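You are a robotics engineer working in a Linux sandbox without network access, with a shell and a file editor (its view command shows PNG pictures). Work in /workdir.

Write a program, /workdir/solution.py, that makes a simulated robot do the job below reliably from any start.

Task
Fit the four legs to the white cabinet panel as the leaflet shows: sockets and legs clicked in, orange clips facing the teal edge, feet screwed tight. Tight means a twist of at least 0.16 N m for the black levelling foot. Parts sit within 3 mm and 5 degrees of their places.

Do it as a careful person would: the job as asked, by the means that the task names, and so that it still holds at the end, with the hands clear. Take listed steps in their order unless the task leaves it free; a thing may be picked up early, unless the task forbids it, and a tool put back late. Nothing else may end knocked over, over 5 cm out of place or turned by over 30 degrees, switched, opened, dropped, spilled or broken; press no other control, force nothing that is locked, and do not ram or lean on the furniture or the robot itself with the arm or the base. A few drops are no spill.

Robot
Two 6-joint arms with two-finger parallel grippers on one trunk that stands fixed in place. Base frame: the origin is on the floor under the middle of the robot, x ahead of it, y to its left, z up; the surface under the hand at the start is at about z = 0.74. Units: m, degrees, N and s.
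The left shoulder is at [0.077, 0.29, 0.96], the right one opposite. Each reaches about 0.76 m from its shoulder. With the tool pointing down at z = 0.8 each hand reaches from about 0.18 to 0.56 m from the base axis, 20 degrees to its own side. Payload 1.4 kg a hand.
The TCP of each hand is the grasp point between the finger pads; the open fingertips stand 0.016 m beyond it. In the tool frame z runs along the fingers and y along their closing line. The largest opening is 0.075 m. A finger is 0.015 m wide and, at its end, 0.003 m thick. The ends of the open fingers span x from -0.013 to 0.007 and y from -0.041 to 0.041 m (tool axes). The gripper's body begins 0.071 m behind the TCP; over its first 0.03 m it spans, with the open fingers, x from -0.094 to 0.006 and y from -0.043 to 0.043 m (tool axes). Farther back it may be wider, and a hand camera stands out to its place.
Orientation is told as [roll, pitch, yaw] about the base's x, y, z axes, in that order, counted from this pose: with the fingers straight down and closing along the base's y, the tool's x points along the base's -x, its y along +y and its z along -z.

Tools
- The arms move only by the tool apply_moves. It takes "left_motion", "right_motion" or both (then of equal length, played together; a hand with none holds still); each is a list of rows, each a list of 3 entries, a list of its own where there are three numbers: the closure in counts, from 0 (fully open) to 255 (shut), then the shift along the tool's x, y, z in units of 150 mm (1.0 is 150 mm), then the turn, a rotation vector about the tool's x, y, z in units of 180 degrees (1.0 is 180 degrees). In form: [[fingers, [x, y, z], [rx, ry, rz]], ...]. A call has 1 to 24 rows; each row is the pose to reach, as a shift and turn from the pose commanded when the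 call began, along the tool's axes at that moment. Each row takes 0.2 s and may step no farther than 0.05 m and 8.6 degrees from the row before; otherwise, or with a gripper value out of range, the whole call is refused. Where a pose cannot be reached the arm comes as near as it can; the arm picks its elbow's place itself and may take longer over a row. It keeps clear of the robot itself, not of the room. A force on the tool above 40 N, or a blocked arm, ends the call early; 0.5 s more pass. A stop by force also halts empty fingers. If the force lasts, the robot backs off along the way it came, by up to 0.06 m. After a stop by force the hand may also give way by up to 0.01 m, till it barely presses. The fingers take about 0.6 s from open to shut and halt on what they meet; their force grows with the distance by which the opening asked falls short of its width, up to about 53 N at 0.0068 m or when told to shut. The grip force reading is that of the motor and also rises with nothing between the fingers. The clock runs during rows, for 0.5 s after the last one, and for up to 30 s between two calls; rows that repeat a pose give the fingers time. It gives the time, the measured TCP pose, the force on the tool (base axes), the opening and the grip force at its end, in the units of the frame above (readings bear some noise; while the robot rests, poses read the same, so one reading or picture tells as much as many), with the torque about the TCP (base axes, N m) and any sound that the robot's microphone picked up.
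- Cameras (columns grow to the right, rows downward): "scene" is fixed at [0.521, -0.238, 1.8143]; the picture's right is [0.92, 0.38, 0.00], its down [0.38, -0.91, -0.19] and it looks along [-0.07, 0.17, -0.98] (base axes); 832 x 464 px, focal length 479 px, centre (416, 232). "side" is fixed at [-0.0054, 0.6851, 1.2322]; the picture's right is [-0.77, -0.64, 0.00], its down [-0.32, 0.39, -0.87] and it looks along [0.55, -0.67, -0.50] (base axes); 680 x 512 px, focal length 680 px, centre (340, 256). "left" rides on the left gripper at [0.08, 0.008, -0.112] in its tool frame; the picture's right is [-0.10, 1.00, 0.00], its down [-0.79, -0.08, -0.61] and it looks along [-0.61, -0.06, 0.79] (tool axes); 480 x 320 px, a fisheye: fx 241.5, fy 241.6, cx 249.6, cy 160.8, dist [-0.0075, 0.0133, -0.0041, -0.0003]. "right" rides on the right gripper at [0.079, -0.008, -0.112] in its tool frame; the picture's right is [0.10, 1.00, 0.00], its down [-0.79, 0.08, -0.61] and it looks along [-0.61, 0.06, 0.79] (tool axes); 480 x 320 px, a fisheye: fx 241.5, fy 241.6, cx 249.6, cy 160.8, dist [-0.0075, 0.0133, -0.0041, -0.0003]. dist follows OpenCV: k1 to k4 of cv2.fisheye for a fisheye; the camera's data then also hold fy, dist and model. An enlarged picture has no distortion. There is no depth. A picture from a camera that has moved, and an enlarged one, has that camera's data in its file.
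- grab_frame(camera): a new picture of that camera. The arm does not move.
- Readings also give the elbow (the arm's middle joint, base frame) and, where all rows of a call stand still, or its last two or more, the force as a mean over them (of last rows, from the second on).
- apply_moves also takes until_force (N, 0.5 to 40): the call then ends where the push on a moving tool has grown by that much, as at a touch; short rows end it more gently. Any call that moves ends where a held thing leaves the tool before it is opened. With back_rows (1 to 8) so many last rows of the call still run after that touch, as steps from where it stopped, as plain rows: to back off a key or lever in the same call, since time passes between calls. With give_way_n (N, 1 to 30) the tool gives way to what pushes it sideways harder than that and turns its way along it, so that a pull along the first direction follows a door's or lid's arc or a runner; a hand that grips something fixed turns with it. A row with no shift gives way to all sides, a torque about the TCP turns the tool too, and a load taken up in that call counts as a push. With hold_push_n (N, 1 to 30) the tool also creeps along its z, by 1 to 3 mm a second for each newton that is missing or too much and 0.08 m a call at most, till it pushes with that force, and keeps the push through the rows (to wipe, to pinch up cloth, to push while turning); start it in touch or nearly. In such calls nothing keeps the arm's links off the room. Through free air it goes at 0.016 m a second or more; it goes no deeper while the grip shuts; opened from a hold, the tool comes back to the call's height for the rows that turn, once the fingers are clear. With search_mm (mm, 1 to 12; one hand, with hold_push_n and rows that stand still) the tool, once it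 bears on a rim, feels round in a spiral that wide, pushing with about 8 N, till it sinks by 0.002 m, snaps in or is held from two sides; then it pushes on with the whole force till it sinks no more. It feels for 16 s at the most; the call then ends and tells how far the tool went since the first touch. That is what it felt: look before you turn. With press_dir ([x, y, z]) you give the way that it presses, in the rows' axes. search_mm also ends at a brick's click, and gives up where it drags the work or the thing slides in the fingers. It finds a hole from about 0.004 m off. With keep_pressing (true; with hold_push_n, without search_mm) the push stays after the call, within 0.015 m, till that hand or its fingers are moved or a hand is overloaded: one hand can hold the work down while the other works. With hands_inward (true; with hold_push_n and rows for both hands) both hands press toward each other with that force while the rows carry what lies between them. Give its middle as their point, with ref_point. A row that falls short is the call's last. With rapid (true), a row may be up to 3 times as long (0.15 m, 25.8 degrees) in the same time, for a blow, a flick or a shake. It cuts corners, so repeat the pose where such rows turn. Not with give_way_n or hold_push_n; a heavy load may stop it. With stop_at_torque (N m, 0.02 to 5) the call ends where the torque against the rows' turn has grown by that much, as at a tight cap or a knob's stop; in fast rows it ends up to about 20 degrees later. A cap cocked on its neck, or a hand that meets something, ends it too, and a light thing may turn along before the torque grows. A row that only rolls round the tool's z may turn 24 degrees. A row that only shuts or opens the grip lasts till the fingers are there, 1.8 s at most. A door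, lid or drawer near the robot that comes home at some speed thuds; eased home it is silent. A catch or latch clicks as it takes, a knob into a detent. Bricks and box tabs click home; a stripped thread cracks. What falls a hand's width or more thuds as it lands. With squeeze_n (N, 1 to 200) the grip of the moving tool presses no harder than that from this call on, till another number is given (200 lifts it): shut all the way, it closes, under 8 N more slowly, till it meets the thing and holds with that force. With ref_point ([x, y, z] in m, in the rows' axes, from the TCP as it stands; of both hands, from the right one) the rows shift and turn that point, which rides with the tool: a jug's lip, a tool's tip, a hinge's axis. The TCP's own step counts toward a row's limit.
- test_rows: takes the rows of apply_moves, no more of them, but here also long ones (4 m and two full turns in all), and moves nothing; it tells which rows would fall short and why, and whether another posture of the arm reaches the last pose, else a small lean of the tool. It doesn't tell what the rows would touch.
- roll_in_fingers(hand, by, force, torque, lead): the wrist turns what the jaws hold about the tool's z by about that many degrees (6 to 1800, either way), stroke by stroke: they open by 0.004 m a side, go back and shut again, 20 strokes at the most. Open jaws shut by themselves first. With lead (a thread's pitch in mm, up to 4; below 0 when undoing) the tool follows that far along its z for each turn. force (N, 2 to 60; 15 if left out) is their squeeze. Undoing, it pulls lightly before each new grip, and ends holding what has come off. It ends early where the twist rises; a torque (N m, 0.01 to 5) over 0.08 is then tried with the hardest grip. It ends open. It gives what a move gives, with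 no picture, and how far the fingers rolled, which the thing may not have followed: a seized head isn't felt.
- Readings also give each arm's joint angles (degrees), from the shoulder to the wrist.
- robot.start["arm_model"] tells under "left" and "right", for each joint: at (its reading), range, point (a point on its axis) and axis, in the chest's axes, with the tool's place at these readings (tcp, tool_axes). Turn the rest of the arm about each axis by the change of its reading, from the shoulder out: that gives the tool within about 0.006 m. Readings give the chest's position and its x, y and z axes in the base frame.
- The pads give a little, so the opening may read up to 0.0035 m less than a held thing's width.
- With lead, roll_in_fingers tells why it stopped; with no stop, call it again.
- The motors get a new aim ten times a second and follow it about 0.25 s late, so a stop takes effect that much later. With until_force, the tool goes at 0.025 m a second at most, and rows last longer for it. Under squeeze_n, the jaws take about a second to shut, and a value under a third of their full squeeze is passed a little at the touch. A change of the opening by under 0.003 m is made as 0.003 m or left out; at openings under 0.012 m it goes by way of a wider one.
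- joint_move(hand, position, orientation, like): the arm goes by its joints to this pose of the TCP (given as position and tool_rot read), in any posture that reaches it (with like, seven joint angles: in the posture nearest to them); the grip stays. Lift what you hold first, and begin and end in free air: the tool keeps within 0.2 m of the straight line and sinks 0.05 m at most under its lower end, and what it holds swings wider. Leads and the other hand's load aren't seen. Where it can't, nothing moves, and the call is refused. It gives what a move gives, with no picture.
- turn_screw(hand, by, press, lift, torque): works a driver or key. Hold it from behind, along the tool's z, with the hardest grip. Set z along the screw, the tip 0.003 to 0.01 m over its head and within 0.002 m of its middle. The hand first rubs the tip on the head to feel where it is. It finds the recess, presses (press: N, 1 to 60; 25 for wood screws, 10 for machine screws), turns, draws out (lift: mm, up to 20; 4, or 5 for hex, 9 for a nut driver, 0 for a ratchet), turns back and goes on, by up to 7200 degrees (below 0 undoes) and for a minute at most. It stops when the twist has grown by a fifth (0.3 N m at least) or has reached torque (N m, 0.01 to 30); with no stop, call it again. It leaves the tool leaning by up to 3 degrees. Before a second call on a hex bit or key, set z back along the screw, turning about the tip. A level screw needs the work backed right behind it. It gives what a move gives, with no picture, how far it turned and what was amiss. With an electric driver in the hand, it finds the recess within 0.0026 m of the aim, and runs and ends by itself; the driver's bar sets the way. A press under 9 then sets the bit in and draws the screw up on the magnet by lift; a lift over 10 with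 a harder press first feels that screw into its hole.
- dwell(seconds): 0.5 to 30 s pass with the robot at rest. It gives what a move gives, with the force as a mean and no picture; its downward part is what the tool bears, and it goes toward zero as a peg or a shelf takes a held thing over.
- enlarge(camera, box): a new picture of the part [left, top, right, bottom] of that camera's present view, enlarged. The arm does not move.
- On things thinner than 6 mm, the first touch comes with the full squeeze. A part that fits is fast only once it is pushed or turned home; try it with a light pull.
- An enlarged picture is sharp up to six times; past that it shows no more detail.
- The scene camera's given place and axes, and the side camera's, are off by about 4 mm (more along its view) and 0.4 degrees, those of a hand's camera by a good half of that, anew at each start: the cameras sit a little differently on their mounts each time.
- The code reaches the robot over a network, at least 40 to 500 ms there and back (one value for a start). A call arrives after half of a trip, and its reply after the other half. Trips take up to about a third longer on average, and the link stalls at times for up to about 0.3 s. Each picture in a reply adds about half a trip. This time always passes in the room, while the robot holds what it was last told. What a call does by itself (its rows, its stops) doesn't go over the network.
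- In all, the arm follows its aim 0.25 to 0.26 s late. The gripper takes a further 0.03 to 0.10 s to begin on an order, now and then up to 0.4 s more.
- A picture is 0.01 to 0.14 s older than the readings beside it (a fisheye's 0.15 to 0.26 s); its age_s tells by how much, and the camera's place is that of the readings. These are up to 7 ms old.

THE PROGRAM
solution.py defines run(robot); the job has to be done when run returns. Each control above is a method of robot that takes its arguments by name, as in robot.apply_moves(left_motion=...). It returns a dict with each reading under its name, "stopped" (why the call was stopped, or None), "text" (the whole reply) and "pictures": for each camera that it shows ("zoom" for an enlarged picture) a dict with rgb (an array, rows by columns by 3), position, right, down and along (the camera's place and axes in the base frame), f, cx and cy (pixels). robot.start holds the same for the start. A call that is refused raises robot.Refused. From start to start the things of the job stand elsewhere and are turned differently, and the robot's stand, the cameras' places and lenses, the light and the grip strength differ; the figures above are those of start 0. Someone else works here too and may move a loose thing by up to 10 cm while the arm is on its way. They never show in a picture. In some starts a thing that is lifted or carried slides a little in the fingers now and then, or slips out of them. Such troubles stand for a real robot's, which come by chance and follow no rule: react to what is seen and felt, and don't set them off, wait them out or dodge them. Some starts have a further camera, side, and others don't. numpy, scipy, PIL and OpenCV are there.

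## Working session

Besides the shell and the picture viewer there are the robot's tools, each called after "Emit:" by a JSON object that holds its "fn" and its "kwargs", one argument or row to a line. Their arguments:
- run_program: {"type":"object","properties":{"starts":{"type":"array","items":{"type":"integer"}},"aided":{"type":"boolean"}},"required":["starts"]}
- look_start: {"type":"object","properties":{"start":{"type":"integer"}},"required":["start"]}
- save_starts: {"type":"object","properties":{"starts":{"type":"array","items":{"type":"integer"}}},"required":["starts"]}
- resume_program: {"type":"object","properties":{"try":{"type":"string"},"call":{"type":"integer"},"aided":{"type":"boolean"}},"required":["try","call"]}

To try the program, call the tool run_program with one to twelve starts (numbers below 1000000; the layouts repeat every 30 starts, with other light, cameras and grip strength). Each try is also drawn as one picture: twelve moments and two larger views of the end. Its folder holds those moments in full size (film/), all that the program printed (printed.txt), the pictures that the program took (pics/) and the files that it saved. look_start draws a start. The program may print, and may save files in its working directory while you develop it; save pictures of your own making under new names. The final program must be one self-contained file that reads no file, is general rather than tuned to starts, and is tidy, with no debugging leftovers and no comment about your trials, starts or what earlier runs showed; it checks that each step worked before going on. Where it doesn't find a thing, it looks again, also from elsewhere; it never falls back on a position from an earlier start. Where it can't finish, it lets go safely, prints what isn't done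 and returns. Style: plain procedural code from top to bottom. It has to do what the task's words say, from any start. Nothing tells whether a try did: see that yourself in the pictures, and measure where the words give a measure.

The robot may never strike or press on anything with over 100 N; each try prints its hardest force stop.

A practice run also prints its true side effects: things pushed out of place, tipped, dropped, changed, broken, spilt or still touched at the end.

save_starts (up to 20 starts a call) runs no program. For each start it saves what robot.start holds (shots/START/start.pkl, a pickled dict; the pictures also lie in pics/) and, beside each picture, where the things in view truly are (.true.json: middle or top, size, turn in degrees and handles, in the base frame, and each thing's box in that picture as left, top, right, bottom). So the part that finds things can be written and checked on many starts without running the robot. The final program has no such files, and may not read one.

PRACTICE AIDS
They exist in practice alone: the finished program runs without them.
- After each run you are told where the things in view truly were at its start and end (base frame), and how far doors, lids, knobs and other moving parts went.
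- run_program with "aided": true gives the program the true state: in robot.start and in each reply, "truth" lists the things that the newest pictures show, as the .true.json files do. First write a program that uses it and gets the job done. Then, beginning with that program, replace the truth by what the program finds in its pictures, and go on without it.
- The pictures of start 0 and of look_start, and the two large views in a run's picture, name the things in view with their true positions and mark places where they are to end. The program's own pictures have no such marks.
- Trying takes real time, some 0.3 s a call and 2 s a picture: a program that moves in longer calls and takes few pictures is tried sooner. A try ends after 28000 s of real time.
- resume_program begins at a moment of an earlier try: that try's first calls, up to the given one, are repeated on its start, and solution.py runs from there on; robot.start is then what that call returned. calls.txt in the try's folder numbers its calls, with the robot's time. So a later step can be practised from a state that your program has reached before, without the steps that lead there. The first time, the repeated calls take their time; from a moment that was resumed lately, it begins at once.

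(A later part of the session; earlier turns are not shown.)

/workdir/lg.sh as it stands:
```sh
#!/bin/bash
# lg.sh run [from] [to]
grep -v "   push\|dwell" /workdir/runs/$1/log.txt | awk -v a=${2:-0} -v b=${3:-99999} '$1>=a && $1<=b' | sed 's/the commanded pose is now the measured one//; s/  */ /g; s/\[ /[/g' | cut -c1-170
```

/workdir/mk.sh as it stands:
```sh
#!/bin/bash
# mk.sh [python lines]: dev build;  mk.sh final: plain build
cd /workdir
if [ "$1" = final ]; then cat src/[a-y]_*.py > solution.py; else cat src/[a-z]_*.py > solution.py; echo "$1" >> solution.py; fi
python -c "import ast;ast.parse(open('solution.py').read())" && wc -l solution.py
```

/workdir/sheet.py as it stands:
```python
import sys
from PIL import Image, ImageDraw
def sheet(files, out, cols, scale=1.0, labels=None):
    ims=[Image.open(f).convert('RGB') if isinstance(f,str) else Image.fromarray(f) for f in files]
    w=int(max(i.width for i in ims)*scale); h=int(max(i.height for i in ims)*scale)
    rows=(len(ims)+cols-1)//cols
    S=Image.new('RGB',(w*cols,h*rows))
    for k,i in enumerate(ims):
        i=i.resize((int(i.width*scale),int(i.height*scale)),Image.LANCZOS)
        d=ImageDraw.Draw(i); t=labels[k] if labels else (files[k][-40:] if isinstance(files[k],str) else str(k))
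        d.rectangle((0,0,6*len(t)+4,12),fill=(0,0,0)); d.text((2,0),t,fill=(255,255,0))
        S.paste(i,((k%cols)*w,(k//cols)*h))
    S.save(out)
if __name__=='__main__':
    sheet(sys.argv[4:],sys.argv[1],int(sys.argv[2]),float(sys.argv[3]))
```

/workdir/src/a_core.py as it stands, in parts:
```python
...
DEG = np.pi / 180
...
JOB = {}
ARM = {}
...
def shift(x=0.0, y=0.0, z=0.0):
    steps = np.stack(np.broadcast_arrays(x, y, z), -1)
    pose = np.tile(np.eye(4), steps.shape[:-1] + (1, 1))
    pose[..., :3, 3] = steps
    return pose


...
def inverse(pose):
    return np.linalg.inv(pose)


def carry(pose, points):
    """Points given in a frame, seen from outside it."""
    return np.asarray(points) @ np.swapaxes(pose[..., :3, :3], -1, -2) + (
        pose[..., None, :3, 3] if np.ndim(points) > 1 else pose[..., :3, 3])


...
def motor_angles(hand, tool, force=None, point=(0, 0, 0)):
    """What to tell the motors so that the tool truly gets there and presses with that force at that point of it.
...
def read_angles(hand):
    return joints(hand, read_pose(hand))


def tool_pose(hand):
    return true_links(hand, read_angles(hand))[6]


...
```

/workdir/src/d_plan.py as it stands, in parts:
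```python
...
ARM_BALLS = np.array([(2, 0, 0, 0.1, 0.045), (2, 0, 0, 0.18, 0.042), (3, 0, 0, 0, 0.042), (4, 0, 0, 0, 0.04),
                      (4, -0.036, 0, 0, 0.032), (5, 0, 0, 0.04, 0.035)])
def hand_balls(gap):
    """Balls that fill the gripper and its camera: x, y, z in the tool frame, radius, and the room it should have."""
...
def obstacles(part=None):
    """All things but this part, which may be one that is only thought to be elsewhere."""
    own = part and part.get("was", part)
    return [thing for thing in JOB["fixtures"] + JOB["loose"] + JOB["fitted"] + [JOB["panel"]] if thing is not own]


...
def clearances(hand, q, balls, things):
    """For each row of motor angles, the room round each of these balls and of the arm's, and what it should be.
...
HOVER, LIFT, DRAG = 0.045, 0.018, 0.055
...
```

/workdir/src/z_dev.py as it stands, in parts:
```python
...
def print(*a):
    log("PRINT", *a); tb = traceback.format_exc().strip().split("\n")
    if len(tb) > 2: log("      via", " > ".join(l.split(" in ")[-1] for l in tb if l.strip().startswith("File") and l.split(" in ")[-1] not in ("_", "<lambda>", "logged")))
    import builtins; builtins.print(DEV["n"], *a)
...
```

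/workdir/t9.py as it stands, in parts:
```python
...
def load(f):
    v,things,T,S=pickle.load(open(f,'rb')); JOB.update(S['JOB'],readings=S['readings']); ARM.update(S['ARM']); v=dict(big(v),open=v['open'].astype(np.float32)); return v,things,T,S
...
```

```bash
cd /workdir && cat src/c_vision.py
```

```text
# ---------------------------------------------------------------- fitting shapes to pictures

def tones(view, kind):
    """Three images: one that is higher on this kind of thing than around it, the brightness, and their scale."""
    key = kind if kind in ("panel", "clip") else "grey"
    if key not in view:
        rgb = cv2.GaussianBlur(view["rgb"], (0, 0), 0.6)
        mix = {"panel": (0.3, 0, 0.7), "clip": (1.6, -2.4, 0), "grey": (-2.5, 0, 1.6)}[key]
        view[key] = rgb @ np.float32(mix), rgb.sum(2), cv2.blur(rgb.mean(2), (7, 7)) + 25
    return view[key]


def hide(view, things):
    """Leave out of later fits the parts of the picture that these things cover."""
    outlines = view["hidden"] + [project(view, carry(thing["pose"], hull_points(thing["kind"]) * 1.04))
                                 for thing in things if carry(inverse(view["pose"]), thing["pose"][:3, 3])[2] > 0.05]
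    mask = np.zeros(view["rgb"].shape[:2], np.uint8)
    for outline in outlines:
        cv2.fillConvexPoly(mask, cv2.convexHull(np.clip(outline, -3000, 3000).astype(np.int32)), 1)
    view["open"] = 1 - cv2.dilate(mask, np.ones((5, 5))).astype(np.float32)
    view["open"][[0, 1, -2, -1]] = view["open"][:, [0, 1, -2, -1]] = 0


def pixel_size(view, point):
    return length(point - view["pose"][:3, 3]) / view["f"]


def visible_edges(view, kind, pose, spacing):
    """Edge points in view, their pixels, the normals there (outward on the outline) and which are outline."""
    eye = carry(inverse(pose), view["pose"][:3, 3])
    points, ways = map(np.concatenate, edges(kind, eye, spacing))
    rays = unit(points - eye)
    across = np.cross(rays, ways)
    keep, across = length(across) > 0.2, unit(across)
    outer = np.ones(len(points), bool)
    if kind != "panel":
        def free(offset):
            return np.isinf(first_hit(kind, eye, unit(points + offset * across - eye)))
        near = 3.5 * pixel_size(view, pose[:3, 3])
        ahead, behind = free(0.0001), free(-0.0002)
        outer = ahead != behind
        keep &= (first_hit(kind, eye, rays) > length(points - eye) - 0.0005) & (outer | ~(free(near) | free(-near)))
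        across[behind] *= -1
    world = carry(pose, points[keep])
    pixels = project(view, world)
    normals = unit(project(view, carry(pose, (points + 1e-4 * ways)[keep])) - pixels)[:, ::-1] * (1, -1)
    outward = project(view, carry(pose, (points + 1e-4 * across)[keep])) - pixels
    normals *= np.sign((normals * outward).sum(1))[:, None]
    shown = carry(inverse(view["pose"]), world)[:, 2] > 0.03
    return world[shown], pixels[shown], normals[shown], outer[keep][shown]


def edge_steps(view, kind, pixels, normals, outer, half):
    """The step in tone across each edge point, at several places of each.

    A grey part may be lighter or darker than what lies behind it, unless that is known to be the table.
    """
    tone, light = (sample(image, pixels - half * normals[:, None]) - sample(image, pixels + half * normals[:, None])
                   for image in tones(view, kind)[:2])
    if kind not in ("panel", "clip"):
        plain = on_table(on_ray(view, pixels.mean(1), TABLE), 0.004) & view.get("plain", True)
        tone = np.where(plain[:, None], tone, np.hypot(tone, 0.25 * light))
    return np.where(outer[:, None], tone, np.abs(light)) * sample(view["open"], pixels)


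def rough_match(view, kind, pose, reach):
    """Slide a thing level within reach to where the picture bears it out best. Returns the pose and its merit."""
    _, pixels, normals, outer = visible_edges(view, kind, pose, 0.005)
    if len(pixels) < 8:
        return pose, 0.0
    step = max(0.002, reach / 17)
    grid = np.arange(-reach, reach + 1e-6, step)
    slides = np.stack(np.meshgrid(grid, grid, [0.0]), -1).reshape(-1, 3)
    centre = middle(kind, pose)
    moved = pixels[:, None] + project(view, centre + slides) - project(view, centre)
    steps = edge_steps(view, kind, moved, normals, outer, max(0.8 * step / pixel_size(view, centre), 1.3))
    merits = (np.clip(steps / sample(tones(view, kind)[2], moved) / 0.35, -0.3, 1) - 0.3).sum(0)
    return shift(*slides[merits.argmax()]) @ pose, merits.max()


def fit(view, kind, pose, spread, reaches, axes=np.eye(3)):
    """Refine a pose on the picture's edges, searching ever nearer (reaches, in m).

    The spread tells how far it may be off in shift and turn, along these axes. Returns the pose, the
    share of the visible outline that was found, how many points that outline has, and a merit.
    """
    centre = middle(kind, pose)
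    size, frame = pixel_size(view, centre), shift(*centre)
    frame[:3, :3] = axes
    start, change, prior = inverse(frame) @ pose, np.zeros(6), np.diag(1 / np.square(spread))
    result = {"kind": kind, "pose": pose, "share": 0.0, "outline": 0, "merit": -99.0}
    for reach in reaches:
        reach = max(reach / size, 2.0)
        points, pixels, normals, outer = visible_edges(view, kind, pose, 0.004 if kind == "panel" else 0.002)
        if len(points) < 8:
            return result
        offsets = np.arange(-np.ceil(reach), np.ceil(reach) + 0.1, 0.5)
        places = pixels[:, None] + offsets[:, None] * normals[:, None]
        steps = np.maximum(edge_steps(view, kind, places, normals, outer, 1.0), 0)
        best = (np.sqrt(steps) * np.exp(-0.5 * (offsets / reach) ** 2)).argmax(1)
        around = np.clip(best[:, None] + np.arange(-3, 4), 0, len(offsets) - 1)
        peaks = np.take_along_axis(steps, around, 1)
        strength = peaks.max(1) / sample(tones(view, kind)[2], pixels[:, None])[:, 0]
        peaks = np.maximum(peaks - 0.5 * peaks.max(1, keepdims=True), 0) + 1e-9
        misses = (peaks * offsets[around]).sum(1) / peaks.sum(1)
        shown = sample(view["open"], pixels[:, None])[:, 0] > 0.99
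        trust = np.clip(strength / 0.12 - 0.5, 0, 1) * np.where(outer, 1, 0.3) * shown
        slopes = np.stack([((project(view, points + 1e-5 * axis) - pixels) * normals).sum(1) / 1e-5
                           for axis in axes.T], 1)
        slopes = np.hstack([slopes, np.cross(carry(inverse(frame), points) - change[:3], slopes)])
        step = np.zeros(6)
        for scale in (reach, reach / 2, reach / 3, reach / 4):
            weights = trust / (scale**2 + (misses - slopes @ step) ** 2)
            information = slopes.T * weights @ slopes / 3
            step = np.linalg.solve(information + prior, slopes.T * weights @ misses / 3 - prior @ change)
        change = change + step
        pose = frame @ pose_of(change) @ start
        found = trust * (np.abs(misses - slopes @ step) < max(0.0007 / size, 1.4))
    outline = max((outer & shown).sum(), 1)
    merit = (found[outer].sum() - 0.5 * outline + (found / 0.3 - 0.45)[~outer & shown].sum() * 0.5)
    return {"kind": kind, "pose": pose, "share": found[outer].sum() / outline, "outline": outline, "merit": merit}


# ---------------------------------------------------------------- finding things

def support(point):
    """The height of what lies under a point: the panel, a rack or the table."""
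    for thing in JOB["fixtures"] + [JOB["panel"]]:
        local = carry(inverse(thing["pose"]), point) * (1, 1, 0)
        if thing["kind"] in ("panel", "rack") and distance(thing["kind"], local) <= 0:
            return thing["pose"][2, 3], thing["kind"]
    return TABLE, "table"


def resting(kind, point, tilt, azimuth):
    """The pose of a part that rests at that tilt with its middle over the point."""
    pose = spin("z", azimuth) @ spin("y", tilt * DEG) @ shift(z=-HEIGHT[kind] / 2)
    height, under = support(point)
    sunk = 0.012 if (kind, tilt, under) == ("socket", 0, "rack") else 0
    return shift(point[0], point[1], height - sunk - carry(pose, hull_points(kind))[:, 2].min()) @ pose


def on_ray(view, pixels, z):
    """The points at height z that show at these pixels."""
    rays = np.insert((pixels - view["centre"]) / view["f"], 2, 1, -1) @ view["pose"][:3, :3].T
    return view["pose"][:3, 3] + rays * (z - view["pose"][2, 3]) / np.minimum(rays[..., 2:], -1e-3)


def end_for_end(leg):
    return leg @ shift(z=HEIGHT["leg"]) @ spin("y", np.pi)


def ridges(view, leg):
    """How plainly the ridges of a thread show at the top of a leg with this pose."""
    eye = carry(inverse(leg), view["pose"][:3, 3])
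    around, z = np.meshgrid(np.arctan2(eye[1], eye[0]) + np.linspace(-0.8, 0.8, 7), np.linspace(0.069, 0.097, 57),
                            indexing="ij")
    pixels = project(view, carry(leg, np.stack([0.0155 * np.cos(around), 0.0155 * np.sin(around), z], -1)))
    shades = np.diff(np.log(sample(tones(view, "leg")[1], pixels) + 30)) * sample(view["open"], pixels)[:, 1:]
    return np.abs(shades @ (np.hanning(56) * np.exp(2j * np.pi * z[0, 1:] / PITCH))).mean()


def thread_up(view, leg, guesses):
    """Turn a leg's pose so that its top is the threaded end. A guess is overruled only by plain ridges."""
    alike = [guess[:3, 2] @ leg[:3, 2] for guess in guesses if abs(guess[:3, 2] @ leg[:3, 2]) > 0.7]
    leg = end_for_end(leg) if sum(alike) < 0 else leg
    bar = 3 * ridges(view, leg) + 0.1 if alike else ridges(view, leg)
    return end_for_end(leg) if ridges(view, end_for_end(leg)) > bar else leg


def match(view, kind, point, reach, guesses=()):
    """The best fit of a part of this kind near the point, resting in any way or posed as guessed."""
    trials = []
    for tilt in RESTS[kind]:
        turns = 24 if kind == "clip" else 1 if tilt % 180 == 0 else 18 if kind == "leg" else 12
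        for azimuth in np.arange(turns) * (np.pi if kind == "leg" else 2 * np.pi) / turns:
            height = middle(kind, resting(kind, point, tilt, azimuth))[2]
            pose = resting(kind, on_ray(view, project(view, point), height), tilt, azimuth)
            trials.append((*rough_match(view, kind, pose, reach), tilt))
    trials.sort(key=lambda trial: -trial[1])
    tilts = [trial[2] for trial in trials]
    spread, reaches = (0.005, 0.005, 0.0015, 0.06, 0.06, 0.2), (0.004, 0.003, 0.002, 0.001, 0.001)
    parts = [fit(view, kind, rough_match(view, kind, pose, reach)[0], spread, reaches) for pose in guesses]
    for rank, (pose, _, tilt) in enumerate(trials):
        if rank < 2 or tilts.index(tilt) == rank and rank < 16:
            parts.append(fit(view, kind, pose, spread, reaches))
            parts[-1]["merit"] -= 18 * (tilt == 180)
    part = max(parts, key=lambda part: part["merit"])
    if kind == "leg":
        part["pose"] = thread_up(view, part["pose"], guesses)
    return part


def blobs(view, mask, smallest, largest):
    """Points on the table where the mask is thickest, within these radii."""
    depth = cv2.distanceTransform(mask.astype(np.uint8), cv2.DIST_L2, 5)
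    points = []
    while len(points) < 60:
        row, column = np.unravel_index(depth.argmax(), depth.shape)
        point = on_ray(view, np.array([column, row]) + 0.5, TABLE + 0.018)
        radius = depth[row, column]
        if radius < max(smallest / pixel_size(view, point), 2):
            break
        if radius * pixel_size(view, point) < largest:
            points.append(point)
        cv2.circle(depth, (int(column), int(row)), int(1.6 * radius) + 1, 0, -1)
    return points


def is_seen(part):
    return part["share"] > 0.55 and part["share"] * part["outline"] > 45


def filling(view, mask, part):
    """How much of a part's inside the mask takes up."""
    centre = middle(part["kind"], part["pose"])
    points = centre + np.multiply.outer((0.3, 0.5, 0.7), carry(part["pose"], hull_points(part["kind"])) - centre)
    shown = sample(view["open"], project(view, points))
    return (sample(mask.astype(np.float32), project(view, points)) * shown).sum() / max(shown.sum(), 1)


def covers(thing, point):
    local = carry(inverse(thing["pose"]), point)
    return distance(thing["kind"], local) < 0.006 or thing["kind"] in RESTS and length(local - HEIGHT[thing["kind"]] / 2 * UP) < 0.025


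def parts_in(view, known):
    """The loose parts in a picture, beside the things known already."""
    hide(view, known)
    red, green, blue = cv2.split(np.log(cv2.GaussianBlur(view["rgb"], (0, 0), 1.2) + 10))
    pixels = np.stack(np.meshgrid(*map(np.arange, red.shape[::-1])), -1)
    table = on_table(on_ray(view, pixels, TABLE + 0.018), -0.005) & (view["open"] > 0)
    if table.sum() < 2000:
        return []
    wood = np.percentile((red - blue)[table], 65)
    is_wood = table & (np.abs(red - blue - wood) < 0.1)
    darkness = np.median(red[is_wood]) - red
    grey = (wood - red + blue + 0.25 * np.clip(darkness - 0.5, 0, 1) > 0.28) & (darkness > -0.1) & (green - red < 0.2)
    orange = (table & (red - green > np.median((red - green)[is_wood]) + 0.26)).astype(np.uint8)
    for contour in cv2.findContours(orange, cv2.RETR_EXTERNAL, cv2.CHAIN_APPROX_SIMPLE)[0]:
        cv2.fillConvexPoly(orange, cv2.convexHull(contour), 1)
    found = []
    for kinds, mask, smallest in ((("clip",), orange > 0, 0.008), (("socket", "foot", "leg"), grey, 0.012)):
        for point in blobs(view, mask & table, smallest, 0.036):
            if any(covers(part, point) for part in found):
                continue
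            part = max((match(view, kind, point, 0.034 if kind == "leg" else 0.014) for kind in kinds),
                       key=lambda part: part["merit"])
            point = middle(part["kind"], part["pose"])
            is_new = on_table(point, -0.02) and not any(covers(other, point) for other in found + known)
            if is_new and is_seen(part) and part["share"] * filling(view, mask, part) > 0.42:
                found.append(part)
    return found


def find_board(view, likeness, corners, xs, ys, turns):
    """Where a flat thing with these corners stands out most among the places given: contrast and pose."""
    points, ways = map(np.concatenate, lines([(corners[k - 1], corners[k]) for k in range(4)], 0.03))
    inward = corners.mean(0) - points
    inward = 0.008 * unit(inward - ways * (inward * ways).sum(1, keepdims=True))
    x, y = (grid.ravel() for grid in np.meshgrid(xs, ys))
    best = (-1.0, None)
    for turn in turns * DEG:
        poses = shift(x, y) @ spin("z", turn)
        inner, outer = (project(view, carry(poses, points + side * inward)) for side in (1, -1))
        steps = np.clip(sample(likeness, inner) - sample(likeness, outer), -0.2, 0.4) * within(view, outer)
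        if steps.mean(1).max() > best[0]:
            best = steps.mean(1).max(), poses[steps.mean(1).argmax()]
    return best


def top_corners(kind):
    return box_corners(BOXES[kind][0])[[1, 3, 7, 5]]


def find_panel(view):
    """Find the white panel anywhere before the robot, and which of its long edges is the teal one."""
    corners = top_corners("panel") + PANEL_TOP * UP
    contrast, pose = find_board(view, np.log(tones(view, "panel")[0] + 25), corners, np.arange(0.25, 0.75, 0.008),
                                np.arange(-0.3, 0.3, 0.008), np.arange(0, 180, 4))
    pose = shift(z=PANEL_TOP) @ pose
    label = np.stack(np.meshgrid(np.linspace(0.095, 0.125, 9), np.linspace(-0.04, 0.04, 15), 0.0), -1)[:, :, 0]
    teal = [np.diff(np.log(sample(view["rgb"], project(view, carry(pose, label * (side, 1, 1)))) + 10))[..., 0].mean()
            for side in (1, -1)]
    move_panel(pose @ spin("z", np.pi * (teal[1] > teal[0])))
    hide(view, JOB["fitted"])
    panel = fit(view, "panel", JOB["panel"]["pose"], (0.01, 0.01, 0.01, 0.003, 0.003, 0.1),
                (0.012, 0.008, 0.005, 0.003, 0.002, 0.001))
    if panel["share"] < 0.6 or abs(teal[1] - teal[0]) < 0.05:
        raise Setback("the panel is not to be seen")
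    move_panel(panel["pose"])


def move_panel(pose):
    """Take this as the panel's pose, set level, with all that is fitted to it."""
    pose = shift(pose[0, 3], pose[1, 3], PANEL_TOP) @ spin("z", heading(pose))
    change = pose @ inverse(JOB["panel"]["pose"])
    for thing in JOB["fitted"] + [JOB["panel"]]:
        thing["pose"] = change @ thing["pose"]


def find_table(view):
    """The x of the table's front edge and the y of its left and right edges; it is darker beyond them."""
    x, y = JOB["panel"]["pose"][:2, 3]
    xs, ys = np.arange(x + 0.2, 0.12, -0.002), np.arange(y - 0.52, y + 0.52, 0.002)
    pixels = project(view, np.stack(np.meshgrid(xs, ys, TABLE, indexing="ij"), -1)[:, :, 0])
    green = np.ma.array(np.log(sample(view["rgb"], pixels)[..., 1] + 10), mask=sample(view["open"], pixels) < 0.99)

    def drops(image):
        steps = np.ma.sort(image[:, :-9] - np.ma.maximum(image[:, 3:-6], image[:, 9:]), 0)
        usual = steps[steps.count(0) * 7 // 10, np.arange(steps.shape[1])].filled(0)
        return np.pad(np.clip(usual, 0, 0.3) * (steps.count(0) > 40), (1, 8))

    span = round(TABLE_WIDTH / 0.002)
    right = np.argmax(drops(green[:200])[span:] + drops(green[:200, ::-1])[::-1][:-span])
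    fronts = drops(green[:, right:right + span].T) * (xs < x - 0.13)
    return max(xs[np.argmax(np.append(fronts[:-1] > 0.14, True))], 0.16), ys[right + span], ys[right]


def on_table(point, inset):
    front, left, right = JOB["table"]
    return (point[..., 0] > front + inset) & (point[..., 0] < 0.9) & (
        point[..., 1] < left - inset) & (point[..., 1] > right + inset)


def find_fixtures(view):
    """The racks, the leaflet, the table, the cabinet along its right edge, and the robot's own trunk."""
    x, y = JOB["panel"]["pose"][:2, 3]
    fixtures = []
    red, green, blue = cv2.split(np.log(cv2.GaussianBlur(view["rgb"], (0, 0), 1.5) + 10))
    for side in (-1, 1):
        contrast, pose = find_board(view, green - blue, top_corners("rack") + (TABLE + 0.016) * UP,
                                    x + np.arange(-0.2, 0.2, 0.005), y + side * np.arange(0.14, 0.36, 0.005),
                                    np.arange(0, 180, 4))
        if contrast > 0.2:
            fixtures.append({"kind": "rack", "pose": shift(z=TABLE + 0.016) @ pose})
    lean = shift(z=TABLE) @ spin("y", -60 * DEG)
    paper = cv2.morphologyEx(blue - red + 0.3 * blue, cv2.MORPH_CLOSE, np.ones((5, 5)))
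    contrast, pose = find_board(view, paper, carry(lean, top_corners("leaflet")), x + np.arange(0.12, 0.42, 0.006),
                                y + np.arange(-0.25, 0.25, 0.008), np.arange(-24, 25, 2))
    fixtures.append({"kind": "leaflet", "pose": pose @ lean})
    hide(view, fixtures + [JOB["panel"]])
    JOB["table"] = find_table(view)
    return fixtures + BODY + [{"kind": "table", "pose": shift(z=TABLE)},
                              {"kind": "cabinet", "pose": shift(0, JOB["table"][2], TABLE)}]


def sharp_scene(whole):
    """The scene camera's picture, pieced together from enlarged ones where the work lies."""
    size = np.array(whole["rgb"].shape[1::-1])
    zoom = min((whole["pose"][2, 3] - TABLE) / whole["f"] / 0.001, 6)
    view = {"rgb": cv2.resize(whole["rgb"], None, fx=zoom, fy=zoom), "pose": whole["pose"], "f": whole["f"] * zoom,
            "centre": whole["centre"] * zoom, "hidden": []}
    points = np.stack(np.meshgrid(np.arange(0.1, 0.9, 0.02), np.arange(-0.7, 0.7, 0.02), TABLE), -1).reshape(-1, 3)
    pixels = project(whole, points[on_table(points, -0.06)])
    pixels, tile = pixels[within(whole, pixels)], size / zoom
    low, high = pixels.min(0), pixels.max(0)
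    starts = [np.linspace(first, max(last - span, first), int((last - first) / span) + 1)
              for first, last, span in zip(low, high, tile)]
    for corner in np.stack(np.meshgrid(*starts), -1).reshape(-1, 2):
        if ((pixels > corner) & (pixels < corner + tile)).all(1).any():
            paste(view, scene_view([*corner, *np.minimum(corner + tile, size)]))
    return view


def paste(view, piece):
    scale = view["f"] / piece["f"]
    offset = view["centre"] - 0.5 - scale * (piece["centre"] - 0.5)
    cv2.warpAffine(piece["rgb"], np.c_[scale * np.eye(2), offset], view["rgb"].shape[1::-1], view["rgb"],
                   borderMode=cv2.BORDER_TRANSPARENT)
```

```bash
cd /workdir && cat offl.py t26.py; ./lg.sh 037_start81 | tail -90
```

```text
import pickle,glob,sys,time
from sheet import sheet
for f in sorted(glob.glob('/workdir/src/[a-y]_*.py')): exec(open(f).read())
np.set_printoptions(precision=4,suppress=True,linewidth=150)
def big(v): return dict({k:x for k,x in v.items() if k not in('grey','panel','clip','open')},rgb=v['rgb'].astype(np.float32))
def draw(view,things,im=None,col=(0,255,0),sc=1):
    im=np.ascontiguousarray(view['rgb'].astype(np.uint8)) if im is None else im
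    for t in things:
        if t['kind'] in HEIGHT or t['kind']=='panel':
            for p in visible_edges(view,t['kind'],t['pose'],0.003)[1]*sc: cv2.circle(im,(int(p[0]),int(p[1])),0,col,-1)
            if t['kind']=='leg': p=project(view,carry(t['pose'],(0,0,0.085)))*sc; cv2.circle(im,(int(p[0]),int(p[1])),3,(255,0,0),-1)
        elif t['kind'] in BOXES:
            cv2.polylines(im,[(project(view,carry(t['pose'],top_corners(t['kind'])))*sc).astype(np.int32)],True,(0,255,255),1)
    return im
KIND={'socket':'black leg socket','leg':'grey cabinet leg','clip':'orange plinth clip','foot':'black levelling foot'}
def mosaic(D):
    whole=big(D['whole']); zoom=D['tiles'][0]['f']/whole['f']
    view = {"rgb": cv2.resize(whole["rgb"], None, fx=zoom, fy=zoom), "pose": whole["pose"], "f": whole["f"] * zoom, "centre": whole["centre"] * zoom, "hidden": []}
    for t in D['tiles']: paste(view,big(t))
    return view
def true_of(T,part):
    c=middle(part['kind'],part['pose']) if part['kind']!='clip' else carry(part['pose'],(0.009,0,0.008))
    t=min([t for t in T if t['name'] in KIND.values()],key=lambda t:length(np.array(t['centre'])-c))
    return t,c-t['centre']
from offl import *
np.set_printoptions(precision=3)
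L=pickle.load(open('v/layouts.pkl','rb')); S=pickle.load(open('runs/033_start65/state_0255.pkl','rb')); ARM.update(S['ARM'])
for h in HANDS: ARM[h]['errors']=ARM[h]['errors']*0
def cost(p):
    for aw in (False,True):
        c=min(picking_costs(h,p,*grips(p['kind'],aw)).min() for h in HANDS)
        if np.isfinite(c): return c+10*aw
    return c
for k in range(int(sys.argv[1]),int(sys.argv[2])):
    JOB.update(L[k],chance=np.random.default_rng(0),setbacks=0,misses=[],fitted=[]); allp=list(JOB['loose']); msg=''
    for p in allp:
        JOB['loose']=allp; JOB['fitted']=[]; now=cost(p)
        order=['socket','leg','clip','foot']; i=order.index(p['kind'])
        JOB['fitted']=[{'kind':kd,'pose':seat(kd,h),'hole':h} for kd in order[:i+1] for h in range(4) if kd!='clip' or h>1]
        JOB['loose']=[o for o in allp if order.index(o['kind'])>i or o is p]
        later=cost(p)
        if later>2.5 or now>2.5: msg+=f"  {p['kind']}{middle(p['kind'],p['pose'])[:2]} {now:.1f}/{later:.1f}"
    print(k,msg,flush=True)
72 shut 0.0425 tilt 23
75 in_hand share 1.00 found 70 moved [0.3 0. 0.6] [-0.1 0.2 0. ] err[-0. 0.8 1.6] tilt 0/0
77 in_hand share 1.00 found 71 moved [-0.7 -1.1 0.8] [0.1 0.1 -0.1] err[1.3 -1.9 1.5] tilt 0/1
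78 at_hole share 1.00 found 103 moved [0.7 -1.5 0.9] [0. 0.2 -0.1]
83 enters True [-1.1 1. -6.2] tilt 23
85 ! ['heard: snap']
85 pressed [-0.9 1.1 -1.4] tilt 23
85 sinks True [-0.9 1.1 -1.4]
98 survey ccffffllllsss panel [421.1 -23.7] -90.0 off [-0.9 -1.7 0. ]
98 STEP ('socket', 3) t 181
98 plan right 0.5 [392.4 -240.7 764.8] tilt 2 
101 look_at share 1.00 found 108 moved [-1.5 0.9 1.5] 2deg err[-1.2 0.8 2.3] tilt 1/0
105 shut 0.0427 tilt 16
108 in_hand share 1.00 found 67 moved [-0.9 0.4 0.7] [-0.2 -0. 0.1] err[-0.7 0.2 1.5] tilt 1/0
110 in_hand share 1.00 found 68 moved [0.4 -0.9 0.1] [-0. -0.3 0. ] err[1.1 2. 0.8] tilt 1/1
111 at_hole share 0.96 found 67 moved [1.2 2.5 0.2] [-0. -0.1 0.1]
119 enters True [-0.3 0. -6.3] tilt 14
121 ! ['heard: snap']
121 pressed [-0.7 -1.3 0.5] tilt 14
121 sinks True [-0.7 -1.3 0.5]
133 survey ccffffllllss panel [421. -23.6] -90.0 off [-1. -1.6 0. ]
133 STEP ('socket', 0) t 243
133 plan left 0.3 [386. 248.5 761.2] tilt 27 
135 look_at share 0.93 found 97 moved [-0.5 0.8 1.2] 2deg err[-0.5 -0.1 2.3] tilt 29/29
140 shut 0.0427 tilt 29
143 in_hand share 1.00 found 62 moved [0. -0.2 0.3] [-0.2 0.2 -0. ] err[-0.9 1.1 2.2] tilt 29/29
146 in_hand share 1.00 found 62 moved [-0.2 0.5 0. ] [0. 0.1 -0. ] err[0.1 -0.4 1.8] tilt 0/0
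147 at_hole share 1.00 found 67 moved [0.9 0.1 0.1] [-0. 0. -0.]
150 enters True [-0.6 0.9 -4.9] tilt 0
153 ! ['heard: snap']
153 pressed [-0.7 0.2 1.6] tilt 0
153 sinks True [-0.7 0.2 1.6]
165 survey ccfffflllls panel [420.8 -23.3] -90.1 off [-1.2 -2.3 0. ]
165 STEP ('socket', 2) t 307
165 plan right 2.2 [731.7 -302.9 760.6] tilt 2 
168 look_at share 0.84 found 127 moved [-2.9 0.9 -2.4] 3deg err[-2. 0.3 -1.8] tilt 1/0
177 shut 0.0386 tilt 52
181 PRINT Setback: the fingers missed the socket.
181 via persist > fit_part > pick
191 survey ccfffflllls panel [420.8 -23.3] -90.1 off [-1.2 -2.3 0. ]
191 STEP ('socket', 2) t 340
191 plan right 5.2 [732. -301.9 760.7] tilt 2 
194 look_at share 0.84 found 127 moved [-3. 2.2 -2.3] 3deg err[-2.8 1.6 -1.7] tilt 1/0
201 PRINT Setback: the right hand is held up.
201 via persist > fit_part > pick > steer
213 survey ccfffflllls panel [420.8 -23.3] -90.1 off [-1.2 -2.3 0. ]
213 STEP ('socket', 2) t 368
213 plan right 5.4 [732.1 -301.9 760.7] tilt 2 
216 look_at share 0.85 found 129 moved [-3.3 2.3 -2.4] 3deg err[-3.1 1.7 -1.7] tilt 1/0
222 PRINT Setback: the right hand is held up.
222 via persist > fit_part > pick > steer
234 survey ccfffflllls panel [420.8 -23.3] -90.1 off [-1.2 -2.3 0. ]
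234 STEP ('socket', 2) t 409
234 plan right 5.2 [732. -301.9 760.6] tilt 2 
237 look_at share 0.85 found 128 moved [-2.8 2. -2.1] 3deg err[-2.5 1.4 -1.5] tilt 1/0
245 PRINT Setback: the right hand is held up.
245 via persist > fit_part > pick > steer
257 survey ccfffflllls panel [420.8 -23.3] -90.1 off [-1.2 -2.3 0. ]
257 STEP ('socket', 2) t 440
257 plan right 5.8 [732. -301.9 760.7] tilt 2 
260 look_at share 0.84 found 127 moved [-2.4 1.2 -2.2] 3deg err[-2.1 0.6 -1.5] tilt 1/0
271 ! stopped in row 5 (right hand): the arm was blocked; 
272 PRINT Setback: the right arm stopped: stopped in row 5 (right hand): the arm was blocked; .
272 via persist > fit_part > pick > steer > nudge > move
284 survey ccfffflllls panel [420.8 -23.3] -90.1 off [-1.2 -2.3 0. ]
284 STEP ('socket', 2) t 486
284 plan right 14.8 [752.2 -291. 760.6] tilt 28 stage [373.1 -46.9]
287 look_at share 0.88 found 135 moved [-2.8 1.9 -2.4] 1deg err[-2.4 2.2 -1.8] tilt 29/29
293 shut 0.0382 tilt 59
296 PRINT Setback: the fingers missed the socket.
296 via persist > fit_part > pick
306 survey ccfffflllls panel [420.8 -23.3] -90.1 off [-1.2 -2.3 0. ]
306 STEP ('socket', 2) t 531
306 plan right 16.4 [755.4 -290.6 760.5] tilt 29 stage [373.1 -26.9]
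309 look_at share 0.88 found 136 moved [-2.8 1.3 -2.2] 1deg err[-2.2 1. -1.7] tilt 30/29
322 PRINT Setback: the fingers missed the socket.
322 via persist > fit_part > pick
332 survey ccffffllll panel [420.8 -23.3] -90.1 off [-1.2 -2.3 0. ]
332 STEP ('socket', 2) t 570
335 search [('socket', [767.0, -264.0, 761.0], np.float64(0.91))]
335 PRINT Setback: no socket can be reached.
335 via persist > fit_part > choose
344 survey ccfffflllls panel [420.8 -23.3] -90.1 off [-1.2 -2.3 0. ]
344 STEP ('socket', 2) t 595
344 PRINT Setback: no socket can be reached.
344 via persist > fit_part > choose
351 survey ccfffflllls panel [420.8 -23.3] -90.1 off [-1.2 -2.3 0. ]
351 STEP () t 612
351 PRINT Not done: the socket at hole 2, the leg at hole 1, the leg at hole 3, the leg at hole 0, the leg at hole 2, the clip at hole 3, the clip at hole 2, the foot at 
351 END t 612
```

```bash
cd /workdir && ls runs/037_start81 | head -80; ls runs/037_start81/pics | head -5; ls runs/037_start81/film; sed -n 165,182p runs/037_start81/calls.txt | cut -c1-400
```

```text
calls.txt
film
film.png
log.txt
pics
printed.txt
s_0009.pkl
s_0066.pkl
s_0098.pkl
s_0133.pkl
s_0165.pkl
s_0191.pkl
s_0213.pkl
s_0234.pkl
s_0257.pkl
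s_0284.pkl
s_0306.pkl
s_0332.pkl
s_0344.pkl
s_0351.pkl
solution.py
state_0009.pkl
state_0066.pkl
state_0098.pkl
state_0133.pkl
state_0165.pkl
state_0191.pkl
state_0213.pkl
state_0234.pkl
state_0257.pkl
state_0284.pkl
state_0306.pkl
state_0332.pkl
state_0344.pkl
state_0351.pkl
z_0009_survey.jpg
z_0066_survey.jpg
z_0069_at.jpg
z_0069_at.pkl
z_0075_hand.jpg
z_0075_hand.pkl
z_0077_hand.jpg
z_0077_hand.pkl
z_0078_hole.jpg
z_0078_hole.pkl
z_0098_survey.jpg
z_0101_at.jpg
z_0101_at.pkl
z_0108_hand.jpg
z_0108_hand.pkl
z_0110_hand.jpg
z_0110_hand.pkl
z_0111_hole.jpg
z_0111_hole.pkl
z_0133_survey.jpg
z_0135_at.jpg
z_0135_at.pkl
z_0143_hand.jpg
z_0143_hand.pkl
z_0146_hand.jpg
z_0146_hand.pkl
z_0147_hole.jpg
z_0147_hole.pkl
z_0165_survey.jpg
z_0168_at.jpg
z_0168_at.pkl
z_0191_survey.jpg
z_0194_at.jpg
z_0194_at.pkl
z_0213_survey.jpg
z_0216_at.jpg
z_0216_at.pkl
z_0234_survey.jpg
z_0237_at.jpg
z_0237_at.pkl
z_0257_survey.jpg
z_0260_at.jpg
z_0260_at.pkl
z_0284_survey.jpg
z_0287_at.jpg
000_left.json
000_left.png
000_right.json
000_right.png
000_scene.json
00_0s.png
01_32s.png
02_74s.png
03_106s.png
04_156s.png
05_192s.png
06_269s.png
07_332s.png
08_432s.png
09_517s.png
10_631s.png
11_647s.png
165 318.2 s enlarge
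166 328.7 s apply_moves
167 330.0 s apply_moves
168 330.3 s enlarge
169 332.2 s apply_moves
170 333.4 s apply_moves
171 334.5 s apply_moves
172 335.7 s apply_moves
173 337.1 s apply_moves
174 338.4 s apply_moves
175 340.0 s apply_moves
176 341.4 s apply_moves
177 343.2 s apply_moves
178 344.9 s apply_moves
179 346.7 s apply_moves
180 348.2 s apply_moves
181 349.6 s apply_moves
182 355.2 s apply_moves
```

View /workdir/runs/037_start81/z_0165_survey.jpg

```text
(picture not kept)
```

```bash
cd /workdir && cat > t30.py <<'E'
exec(open('/workdir/t9.py').read().split("if __name__")[0])
np.set_printoptions(precision=1)
for n in ('0168','0194','0260'):
    v,things,T,S=load(f'runs/037_start81/z_{n}_at.pkl')
    hand='right'; part=[p for p in JOB['loose'] if p['kind']=='socket'][0]
    tool=tool_pose(hand); print(n,'q',read_angles(hand)/DEG,'aim',ARM[hand]['aim']/DEG,'tool',tool[:3,3]*1000,'z',tool[:3,2]*100,'y',tool[:3,1]*100)
    goal=tool@shift(z=HOVER); q=motor_angles(hand,goal); print(' goal',q/DEG, 'in part', carry(inverse(part['pose']),goal[:3,3])*1000)
    balls=hand_balls(0.06); room,w=clearances(hand,q[None],balls,obstacles(part)); i=np.argsort(room[0]/w)[:5]
    for k in i: print('   ',k,balls[k]*1000 if k<len(balls) else ARM_BALLS[k-len(balls)],room[0,k]*1000)
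    print(ARM[hand]['errors'][:6]/DEG, ARM[hand]['errors'][12:15]*1000)
E
python t30.py; ls runs/037_start81/pics | sed -n 1,400p | grep -n "16[6-9]\|17[0-9]" | head -30
```

```text
0168 q [ -2.9  63.7  61.9   6.9 -10.1  -5.8] aim [-2.8 63.8 61.6  7.1 -9.9 -6. ] tool [ 688.4 -310.2  801.5] z [ 79.   12.1 -60.1] y [-17.1  98.5  -2.6]
 goal [-2.2 79.2 36.7 16.5 -9.5 -5.4] in part [-5.1 -2.7 36.1]
    81 [  97.2   16.  -118.4    6.     9. ] 21.520073309397098
    82 [  87.4   16.  -105.8    6.     9. ] 21.82472730174768
    79 [  97.2  -16.  -118.4    6.     9. ] 22.36542551306831
    80 [  87.4  -16.  -105.8    6.     9. ] 22.67007950541889
    83 [2.  0.  0.  0.1 0. ] 50.0
[-0.   0.2 -0.2 -5.8  0.8 -3.2] [-25.6   3.2   0.8]
0194 q [ 2.4 63.5 61.8  6.8  9.9  9.3] aim [ 2.7 64.  61.4  6.7 10.3  9.6] tool [ 689.6 -295.7  806.2] z [ 79.2 -15.3 -59.1] y [17.  98.5 -2.6]
 goal [ 1.6 79.  36.4 16.5  9.3  8.8] in part [-4.2 -2.9 41.2]
    81 [  97.2   16.  -118.4    6.     9. ] 17.894621867624736
    82 [  87.4   16.  -105.8    6.     9. ] 20.296365820574035
    79 [  97.2  -16.  -118.4    6.     9. ] 25.623095344571862
    80 [  87.4  -16.  -105.8    6.     9. ] 26.12174486645214
    77 [  84.6   16.  -128.2    6.     9. ] 29.843050754610598
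[-0.   0.2 -0.2 -5.8  0.8 -3.2] [-25.6   3.2   0.8]
0260 q [-2.7 64.4 60.3  8.1 -9.6 -5.7] aim [-2.6 63.9 61.4  7.2 -9.8 -6. ] tool [ 690.6 -308.9  801.5] z [ 78.8  11.6 -60.5] y [-16.7  98.6  -2.9]
 goal [-2.  80.8 33.3 18.6 -9.1 -5.3] in part [-3.9 -3.  35.7]
    81 [  97.2   16.  -118.4    6.     9. ] 22.10226504122637
    82 [  87.4   16.  -105.8    6.     9. ] 22.32090682826183
    79 [  97.2  -16.  -118.4    6.     9. ] 23.025601938965753
    80 [  87.4  -16.  -105.8    6.     9. ] 23.24424372600121
    83 [2.  0.  0.  0.1 0. ] 50.0
[-0.   0.2 -0.2 -5.8  0.8 -3.2] [-25.6   3.2   0.8]
123:169_zoom.json
124:169_zoom.png
125:173_zoom.json
126:173_zoom.png
127:174_zoom.json
128:174_zoom.png
```

View /workdir/runs/037_start81/z_0168_at.jpg

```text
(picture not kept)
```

```bash
cd /workdir && ./mk.sh '
DEV.update(resume="/workdir/runs/037_start81/state_0165.pkl", verbose=1)
@hook("nudge")
def _(old, hand, tool):
    r = old(hand, tool); log("      nudge miss", r*1000, "q", read_angles(hand)/DEG, "want", motor_angles(hand, tool)/DEG, "lag", (ARM[hand]["aim"]-read_angles(hand))/DEG, "F", reading(hand,"wrist_force"), "T", reading(hand,"torque")*100); return r
def script():
    try: fit_part("socket", 2)
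    except Setback as e: log(e)
DEV["script"]=script
'
```

```text
2121 solution.py
```

Emit:
{"fn": "resume_program", "kwargs": {
  "try": "037_start81",
  "call": 165,
  "aided": true
}}

```text
start 81: the program ran to its end; ended at 337 s after 11 calls; force stops 0; side effects: none; picture: runs/038_start81/film.png
truly, at the start (base frame, m): white cabinet panel middle [0.422, -0.025, 0.749], turned 0.0 degrees; orange plinth clip middle [0.57, 0.284, 0.748], turned 109.0 degrees; orange plinth clip middle [0.586, -0.209, 0.748], turned -178.0 degrees; black leg socket middle [0.387, 0.251, 0.76], turned -49.0 degrees; grey cabinet leg middle [0.406, 0.326, 0.756], turned -86.0 degrees; black levelling foot middle [0.276, 0.165, 0.757], turned 87.0 degrees; black leg socket middle [0.393, -0.239, 0.764], turned -83.0 degrees; grey cabinet leg middle [0.203, -0.38, 0.756], turned -137.0 degrees; black levelling foot middle [0.252, -0.202, 0.757], turned -161.0 degrees; black leg socket middle [0.467, 0.172, 0.764], turned -103.0 degrees; grey cabinet leg middle [0.257, 0.347, 0.756], turned -60.0 degrees; black levelling foot middle [0.279, 0.263, 0.757], turned -61.0 degrees; black leg socket middle [0.732, -0.3, 0.76], turned -20.0 degrees; grey cabinet leg middle [0.442, -0.361, 0.756], turned 59.0 degrees; black levelling foot middle [0.247, -0.292, 0.757], turned -122.0 degrees; socket rack middle [0.438, -0.233, 0.748], turned -83.0 degrees
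truly, at the end (base frame, m): white cabinet panel middle [0.422, -0.024, 0.749], turned 0.0 degrees; orange plinth clip middle [0.57, 0.284, 0.748], turned 109.0 degrees; orange plinth clip middle [0.586, -0.209, 0.748], turned -178.0 degrees; black leg socket middle [0.317, 0.054, 0.766], turned 60.0 degrees; grey cabinet leg middle [0.406, 0.326, 0.756], turned -86.0 degrees; black levelling foot middle [0.276, 0.165, 0.757], turned 87.0 degrees; black leg socket middle [0.527, -0.096, 0.767], turned -19.0 degrees; grey cabinet leg middle [0.203, -0.38, 0.756], turned -137.0 degrees; black levelling foot middle [0.252, -0.202, 0.757], turned -161.0 degrees; black leg socket middle [0.527, 0.054, 0.766], turned 152.0 degrees; grey cabinet leg middle [0.257, 0.347, 0.756], turned -60.0 degrees; black levelling foot middle [0.279, 0.263, 0.757], turned -61.0 degrees; black leg socket middle [0.732, -0.3, 0.76], turned -20.0 degrees; grey cabinet leg middle [0.442, -0.361, 0.756], turned 59.0 degrees; black levelling foot middle [0.247, -0.292, 0.757], turned -122.0 degrees; socket rack middle [0.438, -0.233, 0.748], turned -83.0 degrees
```

```bash
cd /workdir && cat runs/038_start81/log.txt | cut -c1-260
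```

```text
165  plan right 2.2 [ 731.7 -302.9  760.6] tilt 2 
168   look_at share 0.83 found 127 moved [-2.6  1.3 -2.3] 3deg err[-1.7  0.7 -1.7] tilt 1/0
169       nudge miss [ 2.8 -0.4  5.8] q [ -2.6  72.5  45.7  15.3 -10.4  -4.6] want [ -2.6  72.7  46.1  15.4 -10.3  -4.6] lag [ 0.2  0.6 -0.1  0.4 -0.1  0.2] F [-2.7  0.5  1.2] T [-3. -5.  5.]
170       nudge miss [-3.3 -0.1 -4.8] q [ -2.6  72.7  46.8  15.6 -10.4  -4.6] want [ -2.6  72.7  46.1  15.4 -10.3  -4.6] lag [ 0.3  0.6 -0.4  0.3  0.3  0.2] F [-15.7   0.3   2.2] T [  3. -12.  -1.]
171       nudge miss [-0.2  0.8 -3. ] q [ -2.5  73.3  45.4  15.9 -10.3  -4.6] want [ -2.6  72.7  46.1  15.4 -10.3  -4.6] lag [ 0.2  0.   0.3 -0.5  0.3  0.2] F [-3.4 -0.3  0.4] T [4. 0. 1.]
172       nudge miss [-1.6 -0.6 -3.7] q [ -2.6  72.6  47.1  14.7 -10.1  -4.5] want [ -2.6  72.7  46.1  15.4 -10.3  -4.6] lag [ 0.  -0.3 -0.7  0.2  0.1  0.1] F [ 2.4 -1.1 -0.6] T [ 1.  1. -2.]
172     steer 4 [-1.6 -0.6 -3.7] 0.3deg lag [ 0.  -0.3 -0.7  0.2  0.1  0.1]
173       nudge miss [ -6.1  -0.8 -13. ] q [ -2.3  82.8  30.2  23.1 -10.1  -4.2] want [ -2.2  81.8  30.3  22.  -10.1  -4.4] lag [ 0.2 -0.6 -0.6 -0.8  0.   0. ] F [ 7.3 -1.3 -0.6] T [-2. 14. -3.]
174       nudge miss [12.3  0.3 25.6] q [ -2.2  80.8  29.   20.7 -10.   -4.5] want [ -2.2  81.8  30.3  22.  -10.1  -4.4] lag [ 0.1  0.5  1.1  0.6 -0.  -0.1] F [6.3 0.9 0.1] T [1. 0. 3.]
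175       nudge miss [ -9.1  -1.  -14.8] q [ -2.4  81.4  33.3  21.5 -10.1  -4.3] want [ -2.2  81.8  30.3  22.  -10.1  -4.4] lag [ 0.   0.9 -2.   1.1 -0.1  0.1] F [-10.4   0.4   0. ] T [-5. -9.  3.]
176       nudge miss [-3.1  0.9 -9.3] q [ -2.2  83.1  29.2  23.1 -10.1  -4.3] want [ -2.2  81.8  30.3  22.  -10.1  -4.4] lag [ 0.1 -0.4 -0.1 -0.   0.2  0.1] F [-13.6   0.7   1.9] T [ -1. -13.   3.]
176 the right hand is held up
176 END t 178
```

```bash
cd /workdir && ./mk.sh '
DEV.update(resume="/workdir/runs/037_start81/state_0165.pkl", verbose=1)
def nudge2(hand, tool, rate, least, rest):
    q, wanted = read_angles(hand), motor_angles(hand, straight(tool_pose(hand), tool))
    lag = np.clip(ARM[hand]["aim"] - q, -1.2 * DEG, 1.2 * DEG)
    way = wanted + np.clip(lag + 3 * (wanted - q), np.minimum(lag, -FRICTION), np.maximum(lag, FRICTION))
    pts = np.vstack([ARM[hand]["aim"], way]); s = np.append(0, np.cumsum(np.abs(np.diff(pts, axis=0)).max(1) + 1e-9))
    n = max(int(np.ceil(s[-1] / (rate * DEG))), least, len(way))
    u = np.arange(1, n + 1) / n
    if least > 1: u = (1 - np.cos(np.pi * u)) / 2
    way = np.stack([np.interp(u * s[-1], s, pts[:, j]) for j in range(6)], 1)
    move(hand, way, rest=rest)
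    return tool_pose(hand)[:3, 3] - tool[:3, 3]
def script():
    plan = choose("socket", 2); hand, part = plan["hand"], plan["part"]
    cost, index = best_of(picking_costs(hand, part, plan["tools"], plan["costs"]))
    tool = shift(z=0.05) @ part["pose"] @ plan["tools"][index]
    for name, base in (("far", tool), ("mid", shift(-0.1) @ tool)):
      travel(hand, base @ shift(z=-HOVER), 0.06)
      for rate, least, rest in ((99, 1, 1), (2, 4, 1), (3, 3, 0), (1.5, 6, 1)):
        log(name, "rate", rate, least, rest)
        for back in (0.02, 0, 0.02, 0.045):
            out = []
            for k in range(3):
                r = nudge2(hand, base @ shift(z=-back), rate, least, rest); out.append(r * 1000)
            log("   ", back, *out, "elbow", round(read_angles(hand)[2] / DEG), "lag", (ARM[hand]["aim"] - read_angles(hand)) / DEG)
DEV["script"]=script
'
```

```text
2139 solution.py
```

Emit:
{"fn": "resume_program", "kwargs": {
  "try": "037_start81",
  "call": 165,
  "aided": true
}}

```text
start 81: the program ran to its end; ended at 492 s after 98 calls; force stops 0; side effects: none; picture: runs/039_start81/film.png
truly, at the start (base frame, m): white cabinet panel middle [0.422, -0.025, 0.749], turned 0.0 degrees; orange plinth clip middle [0.57, 0.284, 0.748], turned 109.0 degrees; orange plinth clip middle [0.586, -0.209, 0.748], turned -178.0 degrees; black leg socket middle [0.387, 0.251, 0.76], turned -49.0 degrees; grey cabinet leg middle [0.406, 0.326, 0.756], turned -86.0 degrees; black levelling foot middle [0.276, 0.165, 0.757], turned 87.0 degrees; black leg socket middle [0.393, -0.239, 0.764], turned -83.0 degrees; grey cabinet leg middle [0.203, -0.38, 0.756], turned -137.0 degrees; black levelling foot middle [0.252, -0.202, 0.757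], turned -161.0 degrees; black leg socket middle [0.467, 0.172, 0.764], turned -103.0 degrees; grey cabinet leg middle [0.257, 0.347, 0.756], turned -60.0 degrees; black levelling foot middle [0.279, 0.263, 0.757], turned -61.0 degrees; black leg socket middle [0.732, -0.3, 0.76], turned -20.0 degrees; grey cabinet leg middle [0.442, -0.361, 0.756], turned 59.0 degrees; black levelling foot middle [0.247, -0.292, 0.757], turned -122.0 degrees; socket rack middle [0.438, -0.233, 0.748], turned -83.0 degrees
truly, at the end (base frame, m): white cabinet panel middle [0.422, -0.024, 0.749], turned 0.0 degrees; orange plinth clip middle [0.57, 0.284, 0.748], turned 109.0 degrees; orange plinth clip middle [0.586, -0.209, 0.748], turned -178.0 degrees; black leg socket middle [0.317, 0.054, 0.766], turned 60.0 degrees; grey cabinet leg middle [0.406, 0.326, 0.756], turned -86.0 degrees; black levelling foot middle [0.276, 0.165, 0.757], turned 87.0 degrees; black leg socket middle [0.527, -0.096, 0.767], turned -19.0 degrees; grey cabinet leg middle [0.203, -0.38, 0.756], turned -137.0 degrees; black levelling foot middle [0.252, -0.202, 0.757], turned -161.0 degrees; black leg socket middle [0.527, 0.054, 0.766], turned 152.0 degrees; grey cabinet leg middle [0.257, 0.347, 0.756], turned -60.0 degrees; black levelling foot middle [0.279, 0.263, 0.757], turned -61.0 degrees; black leg socket middle [0.732, -0.3, 0.76], turned -20.0 degrees; grey cabinet leg middle [0.442, -0.361, 0.756], turned 59.0 degrees; black levelling foot middle [0.247, -0.292, 0.757], turned -122.0 degrees; socket rack middle [0.438, -0.233, 0.748], turned -83.0 degrees
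```

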